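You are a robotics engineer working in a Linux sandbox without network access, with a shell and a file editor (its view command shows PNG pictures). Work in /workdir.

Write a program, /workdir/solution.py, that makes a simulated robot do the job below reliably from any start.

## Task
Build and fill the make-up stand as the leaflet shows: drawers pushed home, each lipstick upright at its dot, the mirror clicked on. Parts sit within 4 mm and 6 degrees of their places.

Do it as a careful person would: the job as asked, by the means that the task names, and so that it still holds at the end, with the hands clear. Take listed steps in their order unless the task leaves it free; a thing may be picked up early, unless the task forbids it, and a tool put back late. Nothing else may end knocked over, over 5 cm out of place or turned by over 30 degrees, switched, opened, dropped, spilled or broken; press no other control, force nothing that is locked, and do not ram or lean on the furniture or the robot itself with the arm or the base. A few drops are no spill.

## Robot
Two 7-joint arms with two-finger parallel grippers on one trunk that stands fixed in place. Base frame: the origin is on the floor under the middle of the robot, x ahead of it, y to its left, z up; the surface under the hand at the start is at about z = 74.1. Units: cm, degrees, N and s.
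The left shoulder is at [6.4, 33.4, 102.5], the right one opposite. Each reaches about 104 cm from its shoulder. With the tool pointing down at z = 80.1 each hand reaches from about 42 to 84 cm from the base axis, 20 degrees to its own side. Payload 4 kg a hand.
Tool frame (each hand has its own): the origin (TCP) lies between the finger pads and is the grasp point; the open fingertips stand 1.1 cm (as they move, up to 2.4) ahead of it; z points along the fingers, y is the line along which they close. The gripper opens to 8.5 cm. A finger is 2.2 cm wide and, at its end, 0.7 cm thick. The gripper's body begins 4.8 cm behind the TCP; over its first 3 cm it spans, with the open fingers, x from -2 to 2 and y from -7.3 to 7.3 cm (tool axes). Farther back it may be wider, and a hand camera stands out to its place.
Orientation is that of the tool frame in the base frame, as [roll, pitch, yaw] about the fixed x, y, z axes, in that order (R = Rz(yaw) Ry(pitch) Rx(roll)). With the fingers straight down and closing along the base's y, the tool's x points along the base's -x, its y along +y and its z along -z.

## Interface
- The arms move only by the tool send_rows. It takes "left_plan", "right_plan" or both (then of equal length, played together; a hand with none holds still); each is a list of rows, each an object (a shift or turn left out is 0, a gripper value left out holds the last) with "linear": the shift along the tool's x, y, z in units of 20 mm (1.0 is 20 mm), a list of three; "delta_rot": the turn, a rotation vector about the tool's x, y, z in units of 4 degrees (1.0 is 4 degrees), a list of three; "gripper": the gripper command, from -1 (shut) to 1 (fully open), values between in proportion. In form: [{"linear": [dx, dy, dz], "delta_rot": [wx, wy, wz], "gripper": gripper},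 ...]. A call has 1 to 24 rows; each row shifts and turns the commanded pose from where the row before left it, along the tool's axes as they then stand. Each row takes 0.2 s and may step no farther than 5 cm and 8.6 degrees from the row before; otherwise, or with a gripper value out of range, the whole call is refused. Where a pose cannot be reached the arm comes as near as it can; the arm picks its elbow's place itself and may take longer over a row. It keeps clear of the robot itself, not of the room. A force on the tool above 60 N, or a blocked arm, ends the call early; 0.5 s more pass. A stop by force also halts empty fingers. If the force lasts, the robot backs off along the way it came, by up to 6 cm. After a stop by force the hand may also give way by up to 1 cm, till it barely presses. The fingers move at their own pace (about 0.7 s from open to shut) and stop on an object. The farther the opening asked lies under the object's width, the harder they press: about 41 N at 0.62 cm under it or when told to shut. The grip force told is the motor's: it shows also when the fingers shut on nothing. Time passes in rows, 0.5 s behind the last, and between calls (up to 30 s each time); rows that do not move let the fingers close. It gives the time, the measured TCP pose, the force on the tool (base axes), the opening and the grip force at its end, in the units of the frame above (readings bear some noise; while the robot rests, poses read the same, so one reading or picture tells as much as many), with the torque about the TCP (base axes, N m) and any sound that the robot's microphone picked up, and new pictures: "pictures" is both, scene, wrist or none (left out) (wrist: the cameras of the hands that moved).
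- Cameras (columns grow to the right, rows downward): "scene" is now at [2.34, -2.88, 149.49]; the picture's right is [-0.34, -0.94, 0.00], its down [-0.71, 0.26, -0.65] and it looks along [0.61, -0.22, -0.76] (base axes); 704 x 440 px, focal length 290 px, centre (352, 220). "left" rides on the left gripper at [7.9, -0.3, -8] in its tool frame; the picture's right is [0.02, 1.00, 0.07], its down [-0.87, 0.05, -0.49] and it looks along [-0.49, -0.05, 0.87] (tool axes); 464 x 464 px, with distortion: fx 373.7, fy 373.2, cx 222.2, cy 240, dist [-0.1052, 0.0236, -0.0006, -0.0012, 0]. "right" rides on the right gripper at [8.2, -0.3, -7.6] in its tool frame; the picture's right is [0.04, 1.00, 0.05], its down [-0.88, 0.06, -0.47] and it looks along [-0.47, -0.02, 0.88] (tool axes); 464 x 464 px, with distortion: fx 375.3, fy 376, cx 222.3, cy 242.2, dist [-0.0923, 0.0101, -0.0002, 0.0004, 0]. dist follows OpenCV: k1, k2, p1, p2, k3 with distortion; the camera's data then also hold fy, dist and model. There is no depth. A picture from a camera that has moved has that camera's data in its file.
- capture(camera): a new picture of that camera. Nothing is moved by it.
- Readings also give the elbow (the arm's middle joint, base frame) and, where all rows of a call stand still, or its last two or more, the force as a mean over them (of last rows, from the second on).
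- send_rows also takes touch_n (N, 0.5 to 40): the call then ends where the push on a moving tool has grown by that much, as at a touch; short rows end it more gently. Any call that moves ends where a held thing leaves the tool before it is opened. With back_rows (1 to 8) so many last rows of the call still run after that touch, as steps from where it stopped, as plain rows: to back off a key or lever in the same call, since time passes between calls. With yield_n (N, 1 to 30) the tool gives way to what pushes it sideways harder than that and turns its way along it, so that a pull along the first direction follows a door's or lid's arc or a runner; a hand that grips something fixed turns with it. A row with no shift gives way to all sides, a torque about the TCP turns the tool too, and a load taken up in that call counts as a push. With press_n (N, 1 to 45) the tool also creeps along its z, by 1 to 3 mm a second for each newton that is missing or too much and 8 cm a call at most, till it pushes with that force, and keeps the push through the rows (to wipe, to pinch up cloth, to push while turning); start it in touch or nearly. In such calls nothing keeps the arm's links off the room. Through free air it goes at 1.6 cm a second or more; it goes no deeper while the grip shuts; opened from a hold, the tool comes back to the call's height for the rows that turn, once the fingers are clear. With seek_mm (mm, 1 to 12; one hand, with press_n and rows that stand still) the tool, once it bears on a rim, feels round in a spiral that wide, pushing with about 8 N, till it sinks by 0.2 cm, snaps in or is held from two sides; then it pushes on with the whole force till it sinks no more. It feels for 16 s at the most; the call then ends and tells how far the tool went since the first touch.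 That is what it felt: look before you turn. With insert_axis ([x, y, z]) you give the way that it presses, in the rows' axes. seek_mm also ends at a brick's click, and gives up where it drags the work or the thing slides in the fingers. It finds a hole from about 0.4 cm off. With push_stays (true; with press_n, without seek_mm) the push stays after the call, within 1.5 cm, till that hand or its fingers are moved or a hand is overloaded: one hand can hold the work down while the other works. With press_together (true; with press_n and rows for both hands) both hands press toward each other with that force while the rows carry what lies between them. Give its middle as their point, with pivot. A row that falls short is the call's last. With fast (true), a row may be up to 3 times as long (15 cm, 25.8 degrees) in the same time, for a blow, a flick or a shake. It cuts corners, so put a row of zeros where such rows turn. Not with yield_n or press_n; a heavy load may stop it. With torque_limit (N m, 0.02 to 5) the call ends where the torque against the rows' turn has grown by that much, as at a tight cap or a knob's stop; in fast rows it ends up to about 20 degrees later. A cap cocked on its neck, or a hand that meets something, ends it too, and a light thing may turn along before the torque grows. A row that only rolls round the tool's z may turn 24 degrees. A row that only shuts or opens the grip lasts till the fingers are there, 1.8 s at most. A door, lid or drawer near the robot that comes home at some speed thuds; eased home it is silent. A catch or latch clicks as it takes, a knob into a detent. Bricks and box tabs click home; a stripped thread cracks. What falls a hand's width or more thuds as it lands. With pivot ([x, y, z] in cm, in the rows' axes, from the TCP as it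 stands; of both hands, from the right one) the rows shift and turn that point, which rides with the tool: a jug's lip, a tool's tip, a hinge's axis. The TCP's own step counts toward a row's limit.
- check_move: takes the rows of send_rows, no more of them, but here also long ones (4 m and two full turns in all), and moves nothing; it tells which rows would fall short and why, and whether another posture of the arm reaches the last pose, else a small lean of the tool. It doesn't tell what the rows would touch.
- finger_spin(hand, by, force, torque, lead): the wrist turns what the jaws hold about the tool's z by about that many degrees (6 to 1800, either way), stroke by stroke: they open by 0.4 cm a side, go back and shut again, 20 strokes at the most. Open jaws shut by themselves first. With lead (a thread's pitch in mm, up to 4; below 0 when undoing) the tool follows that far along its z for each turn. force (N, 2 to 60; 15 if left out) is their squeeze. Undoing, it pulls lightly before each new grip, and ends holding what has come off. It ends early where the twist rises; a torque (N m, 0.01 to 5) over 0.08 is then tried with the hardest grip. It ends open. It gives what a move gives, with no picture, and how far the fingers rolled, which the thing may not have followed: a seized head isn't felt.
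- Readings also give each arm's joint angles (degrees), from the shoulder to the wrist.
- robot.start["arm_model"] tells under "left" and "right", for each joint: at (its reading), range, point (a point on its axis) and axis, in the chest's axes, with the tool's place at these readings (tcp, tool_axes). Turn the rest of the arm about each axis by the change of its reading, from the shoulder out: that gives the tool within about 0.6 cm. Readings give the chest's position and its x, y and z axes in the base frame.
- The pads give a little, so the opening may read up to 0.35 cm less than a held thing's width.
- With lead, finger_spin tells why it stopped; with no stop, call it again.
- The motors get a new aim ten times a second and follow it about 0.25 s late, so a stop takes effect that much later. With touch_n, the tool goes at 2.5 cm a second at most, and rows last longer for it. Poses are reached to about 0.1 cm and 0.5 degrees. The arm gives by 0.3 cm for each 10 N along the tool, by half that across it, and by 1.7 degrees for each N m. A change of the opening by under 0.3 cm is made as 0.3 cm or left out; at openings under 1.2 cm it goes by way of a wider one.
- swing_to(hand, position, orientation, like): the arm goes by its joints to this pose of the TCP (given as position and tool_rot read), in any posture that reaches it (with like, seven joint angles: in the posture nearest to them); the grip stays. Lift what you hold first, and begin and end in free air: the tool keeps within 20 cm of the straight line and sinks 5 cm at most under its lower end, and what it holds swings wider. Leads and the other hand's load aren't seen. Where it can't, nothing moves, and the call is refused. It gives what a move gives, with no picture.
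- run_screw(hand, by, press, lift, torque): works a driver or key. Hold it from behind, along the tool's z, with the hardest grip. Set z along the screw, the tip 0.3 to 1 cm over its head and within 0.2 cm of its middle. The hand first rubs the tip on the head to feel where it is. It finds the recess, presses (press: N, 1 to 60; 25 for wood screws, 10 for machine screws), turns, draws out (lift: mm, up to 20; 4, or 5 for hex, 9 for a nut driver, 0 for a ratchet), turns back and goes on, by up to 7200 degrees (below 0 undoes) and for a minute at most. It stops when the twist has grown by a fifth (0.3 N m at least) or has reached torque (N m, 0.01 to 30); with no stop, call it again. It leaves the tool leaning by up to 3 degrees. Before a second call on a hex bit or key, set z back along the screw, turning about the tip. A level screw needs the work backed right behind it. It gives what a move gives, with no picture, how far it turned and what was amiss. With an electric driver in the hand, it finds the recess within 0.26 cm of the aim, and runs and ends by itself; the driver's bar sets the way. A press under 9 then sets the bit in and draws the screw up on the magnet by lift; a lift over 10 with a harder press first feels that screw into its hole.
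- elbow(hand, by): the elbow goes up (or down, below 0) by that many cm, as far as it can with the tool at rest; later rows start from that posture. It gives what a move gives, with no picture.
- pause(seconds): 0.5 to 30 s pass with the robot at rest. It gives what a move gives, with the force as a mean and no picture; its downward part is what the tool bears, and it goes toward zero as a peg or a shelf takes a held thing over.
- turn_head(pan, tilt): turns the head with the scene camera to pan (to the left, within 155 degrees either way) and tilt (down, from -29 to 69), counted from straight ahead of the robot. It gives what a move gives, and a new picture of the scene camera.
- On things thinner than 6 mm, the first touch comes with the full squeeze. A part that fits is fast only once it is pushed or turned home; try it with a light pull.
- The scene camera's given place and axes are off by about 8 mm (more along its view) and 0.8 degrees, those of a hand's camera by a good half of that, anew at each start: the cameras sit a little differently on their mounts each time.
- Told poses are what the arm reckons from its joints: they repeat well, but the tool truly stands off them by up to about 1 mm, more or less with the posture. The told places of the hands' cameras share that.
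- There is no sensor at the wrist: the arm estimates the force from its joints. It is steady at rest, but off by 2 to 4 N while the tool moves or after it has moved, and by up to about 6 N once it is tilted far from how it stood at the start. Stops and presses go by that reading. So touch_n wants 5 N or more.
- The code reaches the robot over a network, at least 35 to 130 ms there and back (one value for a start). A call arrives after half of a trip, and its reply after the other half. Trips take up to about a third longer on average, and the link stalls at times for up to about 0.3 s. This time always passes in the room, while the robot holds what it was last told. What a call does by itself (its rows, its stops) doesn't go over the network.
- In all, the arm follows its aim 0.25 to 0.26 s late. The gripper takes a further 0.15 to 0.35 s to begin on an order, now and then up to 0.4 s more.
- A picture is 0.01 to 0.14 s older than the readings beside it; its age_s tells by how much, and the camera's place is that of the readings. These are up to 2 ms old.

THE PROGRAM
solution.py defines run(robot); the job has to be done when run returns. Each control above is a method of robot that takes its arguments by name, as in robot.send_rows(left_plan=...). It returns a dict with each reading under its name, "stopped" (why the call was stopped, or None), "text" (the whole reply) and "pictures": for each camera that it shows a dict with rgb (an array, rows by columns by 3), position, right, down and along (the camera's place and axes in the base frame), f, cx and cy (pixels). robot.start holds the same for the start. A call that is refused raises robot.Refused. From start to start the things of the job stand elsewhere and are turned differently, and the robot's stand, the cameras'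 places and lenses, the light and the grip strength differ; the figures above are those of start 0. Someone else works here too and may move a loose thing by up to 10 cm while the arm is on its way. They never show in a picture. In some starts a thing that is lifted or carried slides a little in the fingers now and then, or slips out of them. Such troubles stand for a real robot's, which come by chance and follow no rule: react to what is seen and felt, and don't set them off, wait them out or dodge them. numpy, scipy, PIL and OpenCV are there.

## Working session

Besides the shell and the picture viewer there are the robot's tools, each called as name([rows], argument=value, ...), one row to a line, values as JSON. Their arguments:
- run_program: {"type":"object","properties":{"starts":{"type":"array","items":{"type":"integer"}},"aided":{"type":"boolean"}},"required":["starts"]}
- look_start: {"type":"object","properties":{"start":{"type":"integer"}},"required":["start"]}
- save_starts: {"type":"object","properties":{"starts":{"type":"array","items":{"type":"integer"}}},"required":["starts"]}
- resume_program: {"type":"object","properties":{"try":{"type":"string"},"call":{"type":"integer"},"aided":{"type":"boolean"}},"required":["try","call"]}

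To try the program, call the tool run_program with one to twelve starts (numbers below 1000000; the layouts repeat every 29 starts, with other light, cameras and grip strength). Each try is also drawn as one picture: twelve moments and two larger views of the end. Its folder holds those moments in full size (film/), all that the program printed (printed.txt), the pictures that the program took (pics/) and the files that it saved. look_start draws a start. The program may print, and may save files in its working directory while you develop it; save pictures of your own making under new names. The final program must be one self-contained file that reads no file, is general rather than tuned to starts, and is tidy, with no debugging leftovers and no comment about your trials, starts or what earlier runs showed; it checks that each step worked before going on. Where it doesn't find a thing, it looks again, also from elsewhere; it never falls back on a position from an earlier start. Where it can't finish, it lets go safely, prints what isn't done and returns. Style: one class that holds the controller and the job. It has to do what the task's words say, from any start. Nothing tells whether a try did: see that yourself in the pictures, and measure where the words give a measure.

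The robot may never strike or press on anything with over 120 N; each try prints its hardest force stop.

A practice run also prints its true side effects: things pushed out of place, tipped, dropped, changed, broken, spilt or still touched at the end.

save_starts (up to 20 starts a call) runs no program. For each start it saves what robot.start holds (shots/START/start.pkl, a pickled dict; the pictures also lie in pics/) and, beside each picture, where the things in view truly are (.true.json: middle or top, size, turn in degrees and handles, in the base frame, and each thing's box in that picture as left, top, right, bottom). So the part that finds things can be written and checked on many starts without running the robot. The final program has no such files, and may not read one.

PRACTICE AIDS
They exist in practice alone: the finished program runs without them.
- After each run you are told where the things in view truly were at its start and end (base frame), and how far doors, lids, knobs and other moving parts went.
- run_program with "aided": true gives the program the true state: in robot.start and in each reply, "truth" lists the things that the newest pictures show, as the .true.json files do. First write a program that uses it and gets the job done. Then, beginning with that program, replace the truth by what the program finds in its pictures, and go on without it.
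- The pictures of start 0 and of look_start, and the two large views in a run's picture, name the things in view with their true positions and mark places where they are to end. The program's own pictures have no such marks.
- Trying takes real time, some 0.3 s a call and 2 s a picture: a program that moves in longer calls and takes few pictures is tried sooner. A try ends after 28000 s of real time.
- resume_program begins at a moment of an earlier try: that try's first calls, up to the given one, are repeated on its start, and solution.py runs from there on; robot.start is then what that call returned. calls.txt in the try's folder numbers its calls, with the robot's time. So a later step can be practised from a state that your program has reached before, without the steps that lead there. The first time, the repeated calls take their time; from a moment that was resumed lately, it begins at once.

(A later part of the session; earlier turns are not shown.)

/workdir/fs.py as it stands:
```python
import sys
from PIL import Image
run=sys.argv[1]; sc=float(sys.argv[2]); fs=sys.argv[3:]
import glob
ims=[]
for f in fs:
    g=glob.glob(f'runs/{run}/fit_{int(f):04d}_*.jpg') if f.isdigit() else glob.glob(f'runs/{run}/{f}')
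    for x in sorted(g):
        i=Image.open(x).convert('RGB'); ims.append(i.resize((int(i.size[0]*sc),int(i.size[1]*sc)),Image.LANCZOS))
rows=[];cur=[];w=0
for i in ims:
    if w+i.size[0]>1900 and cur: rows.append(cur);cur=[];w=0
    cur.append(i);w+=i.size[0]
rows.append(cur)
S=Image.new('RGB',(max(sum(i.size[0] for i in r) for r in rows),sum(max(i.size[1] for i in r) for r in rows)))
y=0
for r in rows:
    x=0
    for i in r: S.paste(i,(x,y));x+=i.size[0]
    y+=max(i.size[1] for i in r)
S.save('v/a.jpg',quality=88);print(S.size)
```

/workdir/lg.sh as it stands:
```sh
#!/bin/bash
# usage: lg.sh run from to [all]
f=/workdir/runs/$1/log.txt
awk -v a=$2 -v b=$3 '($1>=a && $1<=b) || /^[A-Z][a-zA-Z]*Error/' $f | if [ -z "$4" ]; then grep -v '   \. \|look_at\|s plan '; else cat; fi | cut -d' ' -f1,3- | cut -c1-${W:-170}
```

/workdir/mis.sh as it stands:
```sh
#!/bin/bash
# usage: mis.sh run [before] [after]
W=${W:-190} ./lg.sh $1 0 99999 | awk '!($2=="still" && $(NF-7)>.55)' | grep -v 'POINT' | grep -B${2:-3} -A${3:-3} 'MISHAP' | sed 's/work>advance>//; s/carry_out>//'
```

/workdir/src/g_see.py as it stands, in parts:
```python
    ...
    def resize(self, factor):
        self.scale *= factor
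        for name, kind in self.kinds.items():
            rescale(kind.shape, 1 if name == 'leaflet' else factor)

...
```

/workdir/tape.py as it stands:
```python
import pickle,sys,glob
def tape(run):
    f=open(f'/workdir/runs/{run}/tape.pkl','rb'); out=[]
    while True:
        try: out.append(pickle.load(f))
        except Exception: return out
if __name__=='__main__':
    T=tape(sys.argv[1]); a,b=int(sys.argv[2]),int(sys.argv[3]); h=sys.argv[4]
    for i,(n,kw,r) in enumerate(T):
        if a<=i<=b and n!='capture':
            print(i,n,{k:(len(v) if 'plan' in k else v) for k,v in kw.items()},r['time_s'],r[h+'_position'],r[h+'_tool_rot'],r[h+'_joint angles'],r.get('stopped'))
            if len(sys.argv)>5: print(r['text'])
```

```bash
cd /workdir && for r in runs/0[234]*_start*; do f=$r/log.txt; [ -f $f ] || continue; awk -v r=$(basename $r) '/CHOSEN/{n++; p=$4" "$5} /DROP/{d=$1} /MISHAP/ && (/left the tool/ || /slipped/){ if (d=="" || $1-d>6) print r, "call",$1, "pick#",n, p }' $f; done; cat src/z_log.py | sed -n 1,93p | grep -n "log_drop" -A22 | head -40
```

```text
029_start1 call 164 pick# 3 upright left
029_start1 call 377 pick# 9 cocoa lipstick
030_start2 call 163 pick# 5 deck right
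030_start26 call 125 pick# 3 upright left
037_start17 call 263 pick# 7 drawer left
038_start44 call 704 pick# 20 post right
038_start53 call 214 pick# 5 back panel
038_start53 call 268 pick# 6 back panel
038_start53 call 315 pick# 7 back panel
038_start53 call 525 pick# 11 drawer left
038_start53 call 920 pick# 24 mirror left
039_start34 call 182 pick# 4 back panel
041_start43 call 179 pick# 4 back panel
041_start47 call 112 pick# 2 upright left
045_start52 call 189 pick# 3 upright left
045_start57 call 671 pick# 16 powder brush
41:def log_drop(self, part):
42-    wanted = eval(open('/workdir/drops.txt').read()).get(os.getcwd().split('_start')[-1], {})
43-    key = part.name.split()[-1] if 'lipstick' in part.name else part.name.split()[0]
44-    if key in wanted and key not in self.__dict__.setdefault('dropped', []) and part.place:
45-        self.dropped.append(key); hand = part.hand; rise, side, tilt = wanted[key]
46-        way = unit((self.base.pose[:3, 3] - self.aims[hand][:3, 3]) * [1, 1, 0])
47-        if isinstance(side, tuple):
48-            goals = [self.aims[hand] @ turn(X, t) for t in (tilt, -tilt)]
49-            goals = [pose(apply(self.base.pose, (*side, rise)) - apply(g @ part.pose, part.shape.centre)) @ g for a in range(0, 360, 30) for g0 in goals for g in [turn(Z, a) @ g0]]
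50-            along = np.array([abs((g @ part.pose)[:3, np.argmax(part.shape.high - part.shape.low)] @ self.base.pose[:3, 1]) for g in goals])
51-            goal = goals[np.argmin(self.strain(hand, np.array(goals)) + 30 * along)]
52-            while self.room(hand, goal, self.obstacles()) < .7: goal = shift(z=.3) @ goal
53-            self.travel(hand, goal)
54-        else: self.move(hand, shift(z=rise) @ self.aims[hand], pose(side * way + rise * Z) @ self.aims[hand] @ turn(X, tilt))
55-        self.set_opening(hand, self.opening(hand) + 1.5); self.set_opening(hand, 0); log('DROPPED', part.name, self.where(part))
56-
57-
58-def overlay(view, all_seen, k=2):
59-    im = cv2.resize((255 * (view.rgb[:, :, ::-1] / 255) ** .8).astype(np.uint8), None, fx=k, fy=k, interpolation=cv2.INTER_CUBIC)
60-    for s in all_seen:
61-        if s.view is view:
62-            match(s, 1.)
63-            for p, o, w in zip(s.pixels, s.offsets, s.strength):
```

```bash
cd /workdir && cat src/i_plan.py src/k_room.py
```

```text
    # ------------------------------------------------------------ planning grips

    def size_grips(self):
        """Gives each grip its tool pose in the part's frame, and keeps those in which only the pads touch the part."""
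        for kind in self.kinds.values():
            sized = []
            for grip in kind.grips:
                width = grip.width * self.scale
                frame = pose(grip.point * self.scale) @ grip.axes @ shift(z=grip.reach - fingertip(width))
                points = apply(inverse(frame), kind.shape.skin)
                beyond = (abs(points[:, 1]) > width / 2 + .06) | (points[:, 2] < -4.2)
                if gap_to(hand_shape(round(width, 1)), pose(), points[beyond], 1) > .25:
                    sized.append(Record(**{**vars(grip), 'width': width, 'frame': frame}))
            kind.grips = sized
        for grip in PUSHES:
            frame = pose(grip.point * self.scale) @ grip.axes @ shift(z=1 - fingertip(0))
            for _ in range(6):
                frame = shift(y=gap_to(hand_shape(0.), frame, self.kinds['drawer'].shape.skin, 9)) @ frame
            self.pushes.append(Record(frame=frame, cost=grip.cost + .002 * grip.lean ** 2))

    def hold_costs(self, hand, tools):
        tilts = np.degrees(np.arccos(np.clip(-tools[:, 2, 2], -1, 1)))
        near = (tilts < 72) & (norm(wrists(tools) - shoulder(hand), axis=1) < UPPER_ARM + FOREARM)
        costs = np.full(len(tools), np.inf)
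        if near.any():
            costs[near] = self.strain(hand, tools[near]) + .002 * tilts[near] ** 2
        return costs

    def holds(self, part, hand, places, grip):
        """The ways for a hand to reach a part with one grip at any of the places, the cheapest first."""
        turns = self.kinds[part.name].turns
        poses = (np.array(places)[:, None] @ turns).reshape(-1, 4, 4)
        costs = self.hold_costs(hand, poses @ grip.frame) + grip.cost / 2
        return [Record(hand=hand, grip=grip, pose=poses[i], place=i // len(turns), turned=turns[i % len(turns)], cost=costs[i])
                for i in np.argsort(costs) if costs[i] < np.inf]

    def fit_hand(self, part, frame, grip, points, rises=(0, 2.5, 5)):
        """What it costs to have the hand on a part at a pose, and the opening to come and go with."""
        tool = frame @ grip.frame
        shut = self.clearance(hand_shape(round(grip.width, 1)), [shift(z=rise) @ tool for rise in rises], points, 1.5)
        best = -1., None
        for play in (1.2, .7, .35, .27, .17) if shut > .08 else ():
            opening = round(min(grip.width + 2 * play, WIDE_OPEN), 1)
            body, way_in = hand_shape(opening), [tool @ shift(z=-back) for back in (0, 1.5, 3.5, STAND_OFF)]
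            around = self.clearance(body, way_in, points, 1.5)
            own = self.clearance(body, way_in, apply(frame, part.shape.skin), play)
            best = max(best, (min(around, shut, 1.3 * own), opening))
            if around > play:
                break
        return (2.5 / best[0] - 1.6 if best[0] > .08 else np.inf), best[1]

    def best_hold(self, part, holds, points, limit=np.inf, extra=lambda hold: 0.):
        """The cheapest of the holds for which there is room, if it costs less than the limit."""
        best = None
        for hold in holds:
            if hold.cost >= limit:
                break
            hold.cost += extra(hold)
            if hold.cost < limit:
                squeeze, hold.opening = self.fit_hand(part, hold.pose, hold.grip, points)
                hold.cost += squeeze
            if hold.cost < limit:
                best, limit = hold, hold.cost
        return best

    def plan_carry(self, part, places, extra=lambda hold: 0., limit=np.inf):
        """The best way for one hand to take a part to one of the places, or None; extra adds to the cost of the last hold."""
        points, best = self.obstacles([part]), None
        pairs = [(self.holds(part, hand, [part.pose], grip), self.holds(part, hand, places, grip))
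                 for hand in SIDES for grip in self.kinds[part.name].grips]
        for takes, puts in sorted(filter(all, pairs), key=lambda pair: pair[0][0].cost + pair[1][0].cost):
            take = self.best_hold(part, takes, points, limit - puts[0].cost)
            put = take and self.best_hold(part, puts, points, limit - take.cost, extra)
            if put:
                limit = take.cost + put.cost
                best = Record(part=part, take=take, put=put, meeting=None, cost=limit, failures=0)
        log_plan(best, part)  #D
        return best

    def plan_handover(self, part, places, extra=lambda hold: 0., limit=np.inf):
        """The best way to take a part with one hand and put it in one of the places with the other, or None."""
        kind, points, best = self.kinds[part.name], self.obstacles([part]), None
        takes, puts = ([hold for hand in SIDES for grip in kind.grips
                        for hold in [self.best_hold(part, self.holds(part, hand, poses, grip), points, limit - HANDOVER, more)]
                        if hold] for poses, more in (([part.pose], lambda hold: 0.), (places, extra)))
        pairs = [(take, put) for take in takes for put in puts if take.hand != put.hand]
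        for take, put in sorted(pairs, key=lambda pair: pair[0].cost + pair[1].cost):
            cost = take.cost + put.cost + HANDOVER
            for turned in kind.turns[::max(kind.symmetry // 4, 1)] if cost + 6 < limit else ():
                meeting = self.plan_meeting(part, take, put, turned, points)
                if meeting and cost + meeting.cost < limit:
                    limit = cost + meeting.cost
                    best = Record(part=part, take=take, put=put, meeting=meeting, cost=limit, failures=0)
        log_plan(best, part)  #D
        return best

    def plan_meeting(self, part, take, put, turned, points):
        """Where in the air two hands can both hold a part, as the hold of the second; None if they are in each other's way."""
        frames = {take.hand: take.grip.frame, put.hand: turned @ put.grip.frame}
        left, right = (apply(frames[hand], [(0, 0, 1), (0, 0, -6), (0, 0, -16)]) for hand in SIDES)
        if (norm(left - right, axis=1) < [2.4, 5.5, 11.5]).any():
            return None
        giver = np.vstack([apply(frames[take.hand], hand_shape(round(take.grip.width + play, 1), True).skin) for play in (0, 1.2)])
        opening = round(min(put.grip.width + 1.4, WIDE_OPEN), 1)
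        gap = min(gap_to(hand_shape(opening), frames[put.hand] @ shift(z=-back), giver, 2.5) for back in (0, 3, STAND_OFF))
        if gap < .8:
            return None
        level = aligning(left[2] - right[2], Y)
        ahead = apply(level, (left + right)[0] - (left + right)[2])
        level = turn(Y, heading([-ahead[2], ahead[0]])) @ level @ pose(-(left + right)[0] / 2)
        choices = np.array(list(itertools.product((56, 48, 64), (0, -14, 14), (20, 28, 36), (0, -25, 25), (0, -25, -50), (0, -30, 30))))
        poses = np.array([shift(x, y, self.height + z) @ turn(Z, yaw) @ turn(Y, pitch) @ turn(X, roll)
                          for x, y, z, roll, pitch, yaw in choices]) @ level
        costs = sum(self.strain(hand, poses @ frames[hand], 12) for hand in SIDES) + abs(choices - choices[0]) @ [0, .1, .3, .03, .03, .03]
        for index in np.argsort(costs)[:np.isfinite(costs).sum()]:
            bodies = [(part.shape, poses[index])] + [(hand_shape(WIDE_OPEN), poses[index] @ frames[hand]) for hand in SIDES]
            if all(self.clearance(body, [frame], points, 4) > 3.9 for body, frame in bodies):
                return Record(hand=put.hand, grip=put.grip, offered=poses[index], turned=turned, opening=opening,
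                              cost=costs[index] / 2 + 8 / gap - 3.2)
        return None

    # ------------------------------------------------------------ making room

    def floor_plan(self):
        """Points that cover, seen from above, the holders and each loose thing."""
        clouds = [(None, self.holders)] + [(item, apply(item.pose, item.shape.skin)) for item in self.loose()]
        return [(item, np.unique(np.round(points[:, :2] / .8) * .8, axis=0)) for item, points in clouds if len(points)]

    def in_the_way(self, floor_plan, frames, area, margin):
        """The things that come within the margin of an area of the stand, with the stand at any of the frames."""
        return [item for item, points in floor_plan if frames and plan_gaps(frames, points, area * self.scale).min() < margin]

    def reach_rating(self):
        """Returns a function that rates a pose of the stand by how hard the remaining work is to do there."""
        jobs = []  # for each, its choices: the tool's pose on the base at the end and on the way in, and each hand's cost to fetch
        for place in self.open_places():
            kind, parts, end, way_in = self.kinds[place.name], self.loose(place.name), place.on_base, shift(z=4)
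            built = np.vstack([self.base.shape.skin] + [apply(other.on_base, self.kinds[other.name].shape.skin)
                                                        for other in excluding(self.places, [place]) if other.step <= place.step])
            if place.name == 'drawer':
                tools = [end @ push.frame for push in self.pushes if gap_to(hand_shape(0.), end @ push.frame, built, 1) > .4]
                jobs.append([(tool, shift(y=-6) @ tool, [0, 0]) for tool in tools])
                end, way_in = end @ shift(y=-RELEASES[-1]), shift(y=RELEASES[-1] - DRAWN_OUT)
            usual = [grip for grip in kind.grips if grip.cost < 8 or place.name == 'deck']
            typical = {(tuple(grip.closing), round(grip.lean / 20), grip.flip): grip
                       for grip in sorted(usual, key=lambda grip: -grip.cost - abs(grip.lean) / 100)}
            jobs.append([])
            for grip in typical.values():
                take = [min([hold.cost for hold in self.holds(parts[0], hand, [parts[len(jobs) % len(parts)].pose], grip)],
                            default=100) for hand in SIDES]
                jobs[-1] += [(tool, way_in @ tool, take) for tool in end @ kind.turns[::max(kind.symmetry // 8, 1)] @ grip.frame
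                             if gap_to(hand_shape(round(grip.width + .5, 1)), tool, built, 1) > .15]
        ends, entries, takes = map(np.array, zip(*sum(jobs, [])))
        firsts = np.cumsum([0] + [len(job) for job in jobs[:-1]])

        def rating(frame):
            puts = np.array([self.hold_costs(hand, frame @ np.vstack([ends, entries])).reshape(2, -1).max(0) for hand in SIDES]).T
            puts += puts ** 2 / 8
            direct = np.minimum.reduceat(takes + puts, firsts)
            passed = np.minimum.reduceat(takes, firsts) + np.minimum.reduceat(puts, firsts)[:, ::-1] + 2 * HANDOVER
            return np.minimum(np.minimum(direct, passed).min(1), 300).sum() / 2

        log('jobs', [len(job) for job in jobs])  #D
        return rating

    def plan_stand(self):
        """The way along which to slide the base to where both hands reach it well and the drawers have room in front."""
        start, floor_plan, rating = levelled(self.base.pose, self.height), self.floor_plan(), self.reach_rating()
        corners = np.array([(x, y, 0) for x in FOOTPRINT[0] for y in FOOTPRINT[1]]) * self.scale * .95
        staying = [(item, points) for item, points in floor_plan if not item or item.name not in (*PANELS, 'deck')]
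        tall = np.vstack([points for item, points in staying if item and item.shape.high[2] > 7.5])
        options = []
        for x, y, angle in itertools.product(range(-30, 13, 3), range(-21, 22, 3), range(-165, 166, 15)):
            count, end = int(np.ceil(np.hypot(x, y) / 2 + abs(angle) / 8)), shift(x, y) @ start @ turn(Z, angle)
            if count and not self.margins[cells_of(apply(end, corners))].all():
                continue
            in_front = self.in_the_way(staying, [end], FORECOURT, 1.3)
            if not all(map(self.movable, in_front)):
                continue
            way = [shift(x * t, y * t) @ start @ turn(Z, angle * t) for t in np.linspace(0, 1, count + 1)]
            blockers = self.in_the_way(floor_plan, way[1:], FOOTPRINT, 1.3)
            handles = (way @ self.stand[-1].place.seat)[1:, :2, 3]
            if all(map(self.movable, blockers)) and (norm(handles[:, None] - tall, axis=2) > 7.5).all():
                crowding = max(7 - plan_gaps([end], tall, FORECOURT * self.scale).min(), 0) ** 2
                clearing = 12 * len(set(map(id, in_front + blockers))) + 15 * sum(item.name == 'drawer' for item in blockers)
                options.append((clearing + 20 * (count > 0) + .7 * count + crowding, way))
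        best = np.inf, [start]
        for effort, way in sorted(options, key=first_of)[:1200]:
            if effort + 30 < best[0]:
                best = min(best, (effort + rating(way[-1]), way), key=first_of)
        log('stand', len(options), 'stay', rating(start), 'best', best[0], rating(best[1][-1]), start, best[1][-1])  #D
        return best[1]

    def movable(self, item):
        return bool(item) and item.name.endswith(('lipstick', 'drawer')) and not item.stays

    def free_spots(self, item, fall):
        """Poses of a thing, so tipped, on the free table, out of the stand's way and off its forecourt, and their costs."""
        others, stance = KDTree(np.vstack([points for other, points in self.floor_plan() if other is not item])), resting(item.shape, fall)
        outline, way = np.unique(np.round(apply(stance, item.shape.skin) * [1, 1, 0]), axis=0), self.way or [self.base.pose]
        here, options = levelled(self.where(item), self.height), []
        angles = (0,) if self.kinds[item.name].symmetry == ROUND and fall[2, 2] > .9 else range(-180, 180, 45)
        for x, y in itertools.product(range(40, 96, 2), range(-60, 61, 2)):
            for angle in angles if others.query((x, y))[0] > 2.5 else ():
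                spot = pose((x, y, self.height), here[:3, :3]) @ turn(Z, angle)
                points = apply(spot, outline)[:, :2]
                inland = self.margins[cells_of(points)].min()
                gap = inland > 1.5 and min(others.query(points)[0].min(), plan_gaps(way, points, FOOTPRINT * self.scale).min(),
                                           plan_gaps(way[-1:], points, FORECOURT * self.scale).min() + 3 * bool(item.hand))
                if gap > 1.8:
                    stretch = min(norm((spot[:3, 3] - shoulder(hand))[:2]) for hand in SIDES if item.hand != OTHER[hand])
                    options.append((spot @ stance, 30 / min(gap, 6) + .15 * apart(here, spot)[0] + .02 * abs(angle)
                                    + .6 * max(10 - inland, 0) + .5 * max(abs(stretch - 52) - 12, 0)))
        if not options:
            raise RuntimeError(f'there is no room for the {item.name}')
        return zip(*sorted(options, key=lambda option: option[1])[:240:1 + min(len(options) // 60, 3)])

    def rests(self, item):
        """The turns with which a thing can rest on the table: standing, and else lying."""
        return [pose()] + [fall for fall in self.kinds[item.name].falls if abs(fall[2, 2]) < .1]

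    def plan_aside(self, item):
        """A plan to put a thing on a free spot; if there is none, the thing stays for good."""
        item.stays = True
        for fall in self.rests(item)[:1 if item.pose[2, 2] > .9 else None]:
            spots, costs = self.free_spots(item, fall)
            plan = self.plan_carry(item, spots, lambda hold: costs[hold.place])
            if plan:
                log('ASIDE', item.name, plan.put.pose)  #D
                item.place, item.stays = None, False
                return plan
        raise RuntimeError(f'no hand can put the {item.name} aside')

    def set_down(self, item, put):
        hand = item.hand
        self.travel(hand, shift(z=HOVER + .5) @ put.pose @ inverse(item.pose))
        self.check_held(item)
        self.measure_in_hand(self.both_views(hand, item), item)
        if self.lower(item, shift(z=-.6) @ put.pose, .9, 6) < .3 and not self.state['stopped']:
            raise RuntimeError(f'there is no table under the {item.name}')
        self.let_go(hand, put.opening)
        item.pose, item.sunk = put.pose, 0.

    def plan_drag(self):
        """The hold on an upright by which the base can be slid farthest along its way, or None."""
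        points, best = self.obstacles(self.stand), None
        frames = np.array(self.way) @ inverse(self.base.pose)
        for upright, hand, grip in itertools.product(self.stand[1:], SIDES, self.kinds['upright'].grips):
            for hold in self.holds(upright, hand, [upright.pose], grip) if grip.point[2] == DEEP_GRIP and abs(grip.lean) < 45 else ():
                tools = frames @ hold.pose @ grip.frame
                costs, rolls = self.hold_costs(hand, tools), np.unwrap(posture(hand, tools)[:, 6], period=360)
                free = [self.clearance(hand_shape(3.), [tool], points, 1) > .5 for tool in tools]
                hold.count = np.argmin(np.r_[(costs < 14) & (abs(rolls) < 180) & free, False])
                hold.cost += 10 * (len(frames) - hold.count) + costs[:hold.count].max(initial=0)
                if hold.count > 1 and (not best or hold.cost < best.cost):
                    best, hold.opening, hold.part = hold, 3., upright
        return best

    def drag(self, hold):
        """Slides the base by an upright that sits in it, as far along its way as one grip goes.
        If the upright comes out of its slot, it stays in the hand to be put in again."""
        log('DRAG', hold.hand, hold.grip.lean, hold.count, len(self.way))  #D
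        part, hand, way = hold.part, hold.hand, self.way
        self.approach(part, hold)
        self.grasp(part, hold)
        self.take_out(part)
        self.plan, self.way = Record(part=part, take=hold, put=hold, failures=0), None
        tools, start = list(np.array(way[:hold.count]) @ inverse(self.base.pose) @ self.aims[hand]), self.tool(hand)
        if self.arm_gap(hand, tools) < 5:
            self.park(OTHER[hand])
        self.play({hand: [nudged(first, difference(first, second) * t) for first, second in zip(tools, tools[1:])
                          for t in (.25, .5, .75, 1)]}, touch_n=20)
        self.shift_stand(levelled(self.tool(hand) @ inverse(start) @ self.base.pose, self.height) @ inverse(self.base.pose))
        self.measure_at_stand(self.both_views(hand, self.base), [part], [self.in_hand_spread(part)], 3)
        if self.seated(part):
            self.let_go(hand, hold.opening)
            self.put_in(part)
        else:
            self.move(hand, shift(z=3) @ self.aims[hand], step=.8)
        if apart(self.base.pose, way[hold.count - 1])[0] < 1.5:
            self.way = way[hold.count - 1:]
```

```bash
cd /workdir && W=200 ./mis.sh 045_start52 6 8 | head -70; ls runs/045_start52/*.jpg | sed 's/.*fit_//' | tr '\n' ' '
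```

```text
51 likeliest mirror 0.59 1 [59.98 33.64 73.96]
51 likeliest post 0.35 59 [53.59 -36.75 73.66]
51 CHOSEN upright left [0 0 5.2] -10 1.62 2.10 left [0 0 5.2] -10 1.11 3.10 meet None cost 2.73
56 measure upright 0.81 [0.01 0.02 -0.01 -0.08 0.03 0.19]
64 ELBOW left [54 56 33 96 32 -13 13] [34 52 0 96 134 18 -72]
65 ASTRAY left 0.06 0.25 [38 52 7 96 -38 -14 96] [68.65 -1.32 80.22 -135 -10.3 -96.3]
65 MISHAP the left arm did not follow its way fetch>lift>log_drop>travel>cross
68 UNFLIP left [38 52 7 96 -37 -14 96]
68 travel fault left 9.13 ease -9.13 [0 10 0 110 143 30 -84] 22 24 over 0.00 [68.65 -1.32 80.22 -135 -10.3 -96.3] [69.89 42.4 125.47 -95.7 -25.5 -69.8]
104 ELBOW right [78 57 44 60 10 67 -69] [59 52 0 59 47 77 -88]
106 measure base 0.87 [-0.01 0 0.01 0.05 0.01 0.02] [-0.02 -0.01 -0.06 0.01 -0.02 0.03] [-0.03 0.03 -0.06 0.02 -0.08 -0.05] [0.01 -0.08 -0.04 0.13 -0.05 0.02]
117 measure upright 0.76 [0.02 -0.01 -0.07 0.1 -0.22 0.02] base 0.96 [0.06 0.08 -0.13 -0.07 -0.03 0.04] [0.01 -0.01 0.02 0.06 0.06 0.04]
120 short upright -0.01
122 measure upright 0.70 [0 0.01 -0.01 0.11 -0.02 -0.02] base 0.91 [-0.04 0.02 0.03 -0.02 -0.06 0.03] [-0.01 0.02 0.03 0.05 0.03 0.04]
126 measure upright 0.69 [-0.16 0.01 0 0.44 0.63 0.56] base 0.90 [-0.03 -0.02 0 -0.05 -0.02 0.1] [-0.01 -0.01 -0.01 0.01 0.04 0]
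--
171 measure upright 0.71 [0.02 0.01 -0.06 -0.21 -0.09 -0.14] base 0.75 [0.01 -0.04 0.06 0.04 -0.02 0.03] [0 -0.06 -0.04 0.06 0.01 0]
175 measure upright 0.69 [0.06 0.01 0.09 -1.16 -0.41 -0.06] base 0.77 [-0.02 0.05 -0.09 -0.01 0.01 -0.02] [-0.04 -0.1 -0.05 0.11 0 -0.01]
175 PLACED upright [0.07 0.09 0.03 0.19 -0.62 0.18]
175 CHOSEN upright left [0 0 5.2] 20 7.17 1.40 left [0 0 5.2] 20 2.08 3.10 meet None cost 9.25
178 ELBOW left [23 52 36 66 -38 59 -133] [7 49 0 65 -5 53 -153]
181 measure upright 0.81 [0.04 0.25 -0.02 0.04 0.12 2.24]
189 MISHAP stopped in row 8 (left hand): the held thing left the tool insert>poise>travel>cross>move>play
226 measure base 0.73 [-0.04 0 -0.04 0.05 0.01 0.02] [0.02 -0.02 -0.01 0.03 -0.05 0.01] [-0.02 -0.03 0.03 0.16 -0.07 -0.09] [0.02 -0.02 -0.02 0.02 -0.04 0]
234 likeliest upright 0.67 1 [88.71 25.26 76.21]
234 REFOUND upright [88.71 25.26 76.21 89.7 62.3 -102.1]
234 MISHAP no hand can put the upright aside plan_step>plan_aside
271 measure base 0.77 [-0.03 0 -0.04 0.08 0.06 0.03] [0.01 -0.02 0 0.04 -0.02 0.01] [-0.05 -0.03 0.04 0.17 -0.03 -0.05] [0 -0.02 -0.01 0.04 -0.02 0.01]
271 MISHAP no hand can bring the upright to its place plan_step
312 measure base 0.76 [-0.03 -0.01 -0.01 -0.01 -0.02 0.01] [0 -0.03 0.01 0.06 -0.01 0.02] [-0.05 0.02 -0.03 -0.02 0.06 -0.06] [0 0 0.06 0 0.03 0]
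312 MISHAP no hand can bring the upright to its place plan_step
0056_upright.jpg 0106_base.jpg 0117_upright.jpg 0122_upright.jpg 0126_upright.jpg 0130_upright.jpg 0144_upright.jpg 0152_upright.jpg 0164_upright.jpg 0171_upright.jpg 0175_upright.jpg 0181_upright.jpg 0226_base.jpg 0234_refound.jpg 0271_base.jpg 0312_base.jpg 
```

```bash
cd /workdir && W=200 ./lg.sh 045_start52 181 190 all; W=200 ./mis.sh 045_start59 4 4 | head -60; ls runs/045_start59/*.jpg | sed 's/.*fit_//' | tr '\n' ' '; python fs.py 045_start52 .6 181 234
```

```text
181 measure upright 0.81 [0.04 0.25 -0.02 0.04 0.12 2.24]
182    . l 5 [73.1 38.85 83.77] err [0.01 0.12 0.06] 0.25 F [-0.1 0.3 1.1] open 1.41 {'touch_n': 20} 
183    . l 2 [73.09 38.77 83.69] err [0.01 0.12 0.02] 0.42 F [0.2 0.1 1.4] open 1.41 {'touch_n': 20} 
184    . l 4 [74.51 38.72 79.77] err [-0.01 0.16 0.04] 0.39 F [-1 -0.7 1.6] open 1.41 {'touch_n': 9} 
185    . l 2 [74.52 38.74 79.79] err [0 0.18 0.06] 0.39 F [-1.2 -0.7 0.7] open 0.77  
187    . l 34 [74.52 38.7 83.99] err [0 0.14 0.06] 0.20 F [0.3 -1.1 -0.4] open 0.70 {'touch_n': 40} 
189    . l 9 [77.09 18.46 90.66] err [0.5 4.08 0.16] 7.24 F [-0.7 1.5 1.2] open 0.00  stopped in row 8 (left hand): the held thing left the tool heard: thud
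189 MISHAP stopped in row 8 (left hand): the held thing left the tool work>advance>carry_out>insert>poise>travel>cross>move>play
189 POINT mishap
44 likeliest post 0.54 4 [52.37 -39.05 74.56]
44 CHOSEN upright left [0 0 5.2] -10 1.73 3.20 left [0 0 5.2] -10 1.10 3.20 meet None cost 2.82
49 measure upright 0.77 [0.02 -0.03 0 -0.03 -0.01 0.22]
57 DROPPED upright [64.84 33.45 81 -0.8 -15 98.2]
57 MISHAP the upright has slipped out of the fingers fetch>lift>check_held
96 measure base 0.84 [-0.02 0.01 0.02 -0.03 0 0] [-0.01 -0.02 0.02 -0.02 0 -0.07] [-0.02 0.05 0.03 0.01 -0.01 -0.04] [0.02 -0.01 0.04 0.01 0.03 0]
105 ELBOW right [67 45 36 77 -23 57 53] [48 42 0 76 7 55 32]
107 ELBOW right [75 44 23 81 24 21 54] [62 43 0 80 55 29 32]
109 likeliest upright 0.59 49 [64.9 33.14 76.38]
--
142 jobs [14, 14, 10, 24, 10, 30, 10, 30, 42, 30, 28, 28, 30, 42, 16, 16, 17, 17, 8, 12]
142 stand 59 stay 119.21 best 115.25 48.01 [69.94 -5.72 74.16 0 0 -91.9] [60.94 -5.72 74.16 0 0 -91.9]
142 ASIDE drawer [68.95 -56.08 74.16 0 0 -94.8]
150 measure drawer 0.86 [0 0 0.01 0.03 -0.05 -0.01]
155 MISHAP the fingers did not close on the drawer fetch>grasp
191 measure base 0.78 [-0.05 0 -0.01 -0.02 -0.07 -0.05] [-0.01 0 0.01 0.01 -0.04 -0.07] [0 0.04 0.03 -0.03 0.01 0.01] [0.02 -0.02 0.02 0.01 0 0.01]
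191 still drawer 0.10 1182.02 [-0.15 -0.48 -0.02 -0.07 -0.58 -2.48]
197 measure drawer 0.10 [0.18 -0.13 0.12 -0.05 -1.29 -1.54] [0.02 0 -0.01 0.01 0.02 -0.01]
203 measure mirror 0.58 [-0.06 0.02 0 -0.45 -0.16 0.43] [0 -0.01 0 0.01 -0.01 0.01]
--
232 measure cocoa lipstick 0.73 [0.02 0 0.05 0.03 0.46 0] [0.03 0.01 0 -0.03 0.05 0.01]
239 ASIDE drawer [68.95 -56.09 74.16 0 0 -95.1]
242 ELBOW left [88 33 75 98 136 -32 -63] [41 19 0 95 38 30 48]
243 ASTRAY left 0.13 0.31 [75 24 50 97 172 -24 -93] [44 44 108 180 0 0]
243 MISHAP the left arm did not follow its way approach>poise>travel>cross>park>travel>cross
243 UNFLIP left [75 24 50 97 172 -24 -93]
243 travel fault left 7.34 ease -7.34 [21 11 0 92 13 4 70] 7 20 over 0.00 [59.11 0.06 106.83 -136.5 8.3 -112.9] [56.08 30.87 101.54 -150.6 -8.4 -83.3]
247 travel fault left 10.54 ease -0.90 [165 6 180 99 15 73 6] 24 35 over 9.65 [66.19 48.57 130.8 -85.4 3.8 -60.3] [44 44 108 180 0 0]
251 ELBOW left [108 -32 92 89 32 90 -16] [-16 12 0 87 0 81 16]
--
324 measure drawer 0.78 [-0.04 -0.01 -0.15 0.11 -0.4 0.06] [0.03 0.05 0 -0.09 0.09 -0.02]
331 DRAG right 20 6 6
340 measure upright 0.73 [-0.02 0.03 0.01 -0.12 0.08 0.06]
349 measure upright 0.69 [0 -0.04 0.03 -0.23 0.12 0.45] base 0.78 [-0.03 0.24 0.02 0.11 -0.02 1.1] [0 0.03 -0.05 0 0.03 -0.03]
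351 MISHAP no hand can put the upright aside plan_step>plan_aside
391 measure base 0.78 [-0.01 0.01 -0.02 -0.01 -0.11 -0.06] [0.02 0.02 0 0.01 -0.01 0.04] [0 0.04 -0.04 -0.03 0.01 0.01] [0.02 -0.03 0 -0.03 0.02 0.02]
391 MISHAP no hand can put the upright aside plan_step>plan_aside
0049_upright.jpg 0096_base.jpg 0109_refound.jpg 0118_upright.jpg 0130_upright.jpg 0138_upright.jpg 0142_upright.jpg 0150_drawer.jpg 0191_base.jpg 0197_drawer.jpg 0203_mirror.jpg 0213_refound.jpg 0217_cocoa.jpg 0232_cocoa.jpg 0290_base.jpg 0300_mirror.jpg 0306_drawer.jpg 0311_drawer.jpg 0324_drawer.jpg 0340_upright.jpg 0349_upright.jpg 0391_base.jpg (1670, 1112)
```

View /workdir/v/a.jpg

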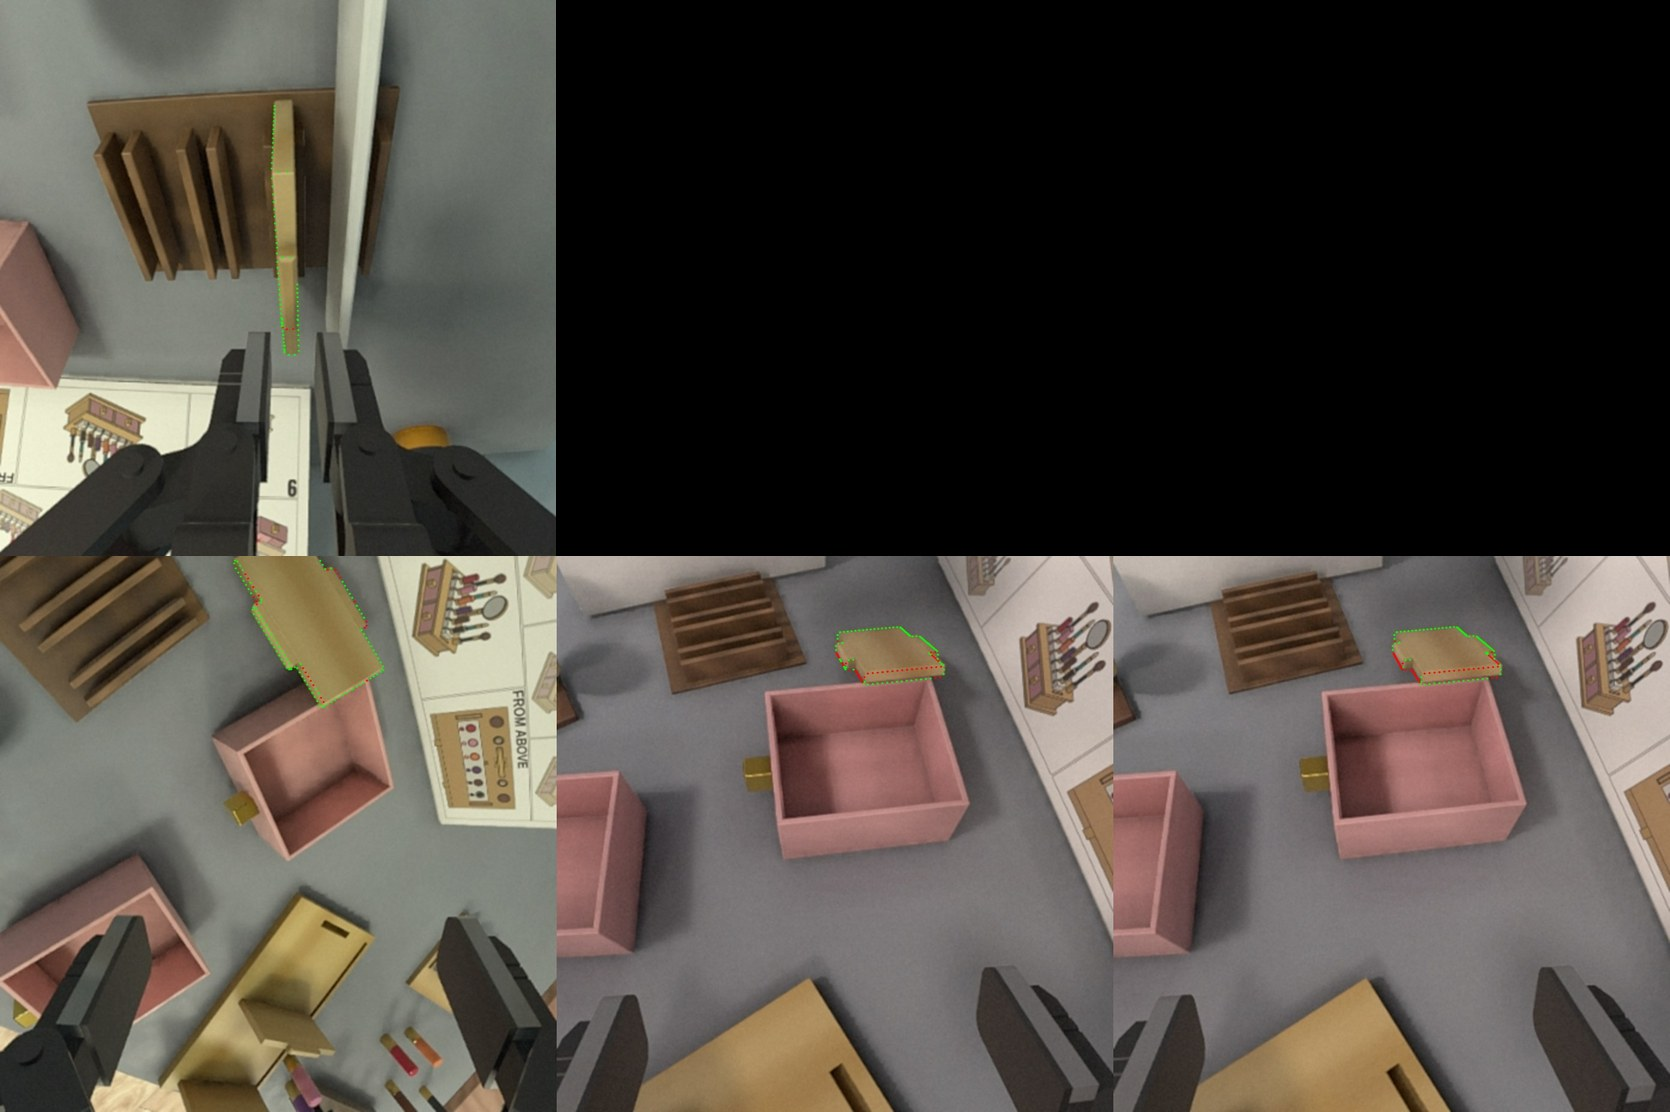

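```bash
cd /workdir && cat dev.py | head -60; cat t_find.py | head -30; for s in 52 54 59 61 62; do echo $s $(ls runs/045_start$s/state_* | sed 's/.*state_//;s/.pkl//' | sort -n | tr '\n' ' '); done; ls runs/045_start{54,61,62}/*refound*
```

```text
import glob,pickle,time,sys
for _f in sorted(glob.glob('/workdir/src/[a-e]_*.py')): exec(compile(open(_f).read(),_f,'exec'))
open('/tmp/cls.py','w').write(''.join(open(f).read() for f in sorted(glob.glob('/workdir/src/[f-m]_*.py'))))
for _f in ('/tmp/cls.py','/workdir/src/z_log.py'): exec(compile(open(_f).read(),_f,'exec'))
def wire(im,view,body,F,k=1,col=(0,255,255)):
    C=camera_of(view)
    for P in apply(F,body.corners):
        if apply(inverse(C),P)[:,2].min()>1: cv2.polylines(im,[cv2.convexHull((project(view,C,P)*k).astype(np.int32))],True,col,1,cv2.LINE_AA)
def sheet(ims,cols,f='/workdir/v/a.jpg'):
    ims=list(ims)
    while len(ims)%cols: ims.append(0*ims[0])
    cv2.imwrite(f,np.vstack([np.hstack(ims[i:i+cols]) for i in range(0,len(ims),cols)]),[1,92])
def ray(v,u):
    K=np.array([[v.focal[0],0,v.centre[0]],[0,v.focal[1],v.centre[1]],[0,0,1]])
    x=cv2.undistortPoints(np.array([[u]],float),K,np.array(v.lens,float))[0,0];C=camera_of(v);return C[:3,3],unit(C[:3,:3]@np.r_[x,1])
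def plan_map(p,extra=()):
    im=cv2.cvtColor(np.uint8(p.table*110),8)
    def put(P,col):
        c=np.clip(np.rint((P[:,:2]-GRID_ORIGIN)/CELL).astype(int),0,np.array(GRID_CELLS)-1); im[c[:,0],c[:,1]]=col
    put(p.holders,(0,0,255))
    for t in p.things: put(apply(p.where(t),t.shape.skin),{'post':(0,255,0),'mirror':(255,0,255)}.get(t.name,(0,255,255)))
    for P,col in extra: put(P,col)
    return im[::-1,::-1].copy()
from tape import tape
class Replay:
    """plays back a recorded run; raises EOFError where the calls differ"""
    class Refused(Exception): pass
    def __init__(self,run):
        self.T=tape(run); self.i=0; self.start=self.dec(self.T[0][2])
    def dec(self,r): return dict(r,pictures={k:dict(p,rgb=cv2.imdecode(p['rgb'],1)) for k,p in r['pictures'].items()})
    def __getattr__(self,name):
        def call(**kw):
            self.i+=1; LOG.calls=self.i
            if self.i>=len(self.T) or self.T[self.i][0]!=name: raise EOFError((self.i,name))
            return self.dec(self.T[self.i][2])
        return call
def tape_views(p,run,upto=9999):
    """all views of a run, made for builder p"""
    R=Replay(run); out=[]; keep=p.state,p.robot; p.robot=R
    for i,(n,kw,r) in enumerate(R.T[:upto+1]):
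        if n=='capture': R.i=i-1; v=p.picture(kw['camera']); v.call=i; out.append(v)
        else: p.state=r
    p.state,p.robot=keep; return out
def world(run):
    R=Replay(run); p=StandBuilder(R); p.__dict__.update(pickle.load(open(glob.glob(f'/workdir/runs/{run}*/world.pkl')[0],'rb'))); return p
def old_world(i):
    import vt
    D=vt.survey(i,'010' if i in (9,25) else '011'); p=StandBuilder(Record(start=D[0])); p.__dict__.update(pickle.load(open(f'/workdir/w/{i}.pkl','rb'))); V=[]
    for s in D[1:]:
        p.state=s; p.robot.capture=lambda camera: p.state; V+=[p.picture(h) for h in SIDES]
    return p,V
def crops(p,V,t,centre=None,half=None,n=8,size=200,draw=True):
    """zoomed crops of a thing in the views that show it"""
    c=apply(placed(t,V[0]),t.shape.centre if centre is None else centre); half=half or t.shape.radius*1.1; out=[]
    for v in sorted(V,key=lambda v:norm(v.told[:3,3]-c)):
        if t.hand: c=apply(placed(t,v),t.shape.centre if centre is None else centre)
        C=camera_of(v,t)
        if inside(v,project(v,C,c)) and visible(v,c[None],[])[0] or t.hand:
            u=project(v,C,c); r=half*v.focal[0]/norm(C[:3,3]-c); k=size/2/r
            M=np.array([[k,0,size/2-k*u[0]],[0,k,size/2-k*u[1]]]); im=cv2.warpAffine(np.uint8(255*(v.rgb[:,:,::-1]/255)**.8),M,(size,size),flags=cv2.INTER_CUBIC)
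import dev
from dev import *
def at(run,call):
    """builder at a saved point with the present kinds"""
    d=pickle.load(open(f'/workdir/runs/{run}/state_{call}.pkl','rb')); p=StandBuilder.__new__(StandBuilder); p.__dict__.update(d); s=p.scale; p.kinds=all_kinds(); p.scale=1.; p.resize(s); p.robot=None; p.awkward=[]; p.pushes=[]
    p.__dict__.setdefault('bounds',ConvexHull(np.vstack([p.obstacles()]+[(shoulder(h),p.parks[h][:3,3]) for h in SIDES])[:,:2]).equations)
    for t in p.things+p.lost: t.shape=p.kinds[t.name].shape
    return p
def views(p,run,a,b): return [v for v in tape_views(p,run,b) if v.call>a]
52 51 65 106 126 146 175 189 234 271 312
54 78 109 137 169 197 233 242 278 302 336 351 369 452 475 503 538 572 605 643 680 717
59 44 57 109 142 155 213 239 243 300 331 351 391
61 45 73 95 117 139 163 193 220 255 264 296 326 354 373 385 437 466 500 520 545 577 602 631 681 719 834 954 1073
62 56 88 119 145 164 189 219 252 286 295 350 383 438 466 491 520 547 576 609 637 667 700 732 775 808 819 864 900 935
runs/045_start54/fit_0452_refound.jpg
runs/045_start61/fit_0437_refound.jpg
runs/045_start62/fit_0864_refound.jpg
```

```bash
cd /workdir && python - <<'E'
from PIL import Image
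import glob
fs=sorted(glob.glob('runs/045_start59/fit_0109*'))+sorted(glob.glob('runs/045_start54/*refound*'))[-1:]+sorted(glob.glob('runs/045_start62/*refound*'))[-1:]
ims=[Image.open(f) for f in fs]
ims=[i.resize((int(i.size[0]*.55),int(i.size[1]*.55))) for i in ims]
S=Image.new('RGB',(ims[0].size[0],sum(i.size[1] for i in ims)))
y=0
for i in ims: S.paste(i,(0,y)); y+=i.size[1]
S.save('v/a.jpg');print(fs,S.size)
E
```

```text
['runs/045_start59/fit_0109_refound.jpg', 'runs/045_start54/fit_0452_refound.jpg', 'runs/045_start62/fit_0864_refound.jpg'] (1531, 1530)
```

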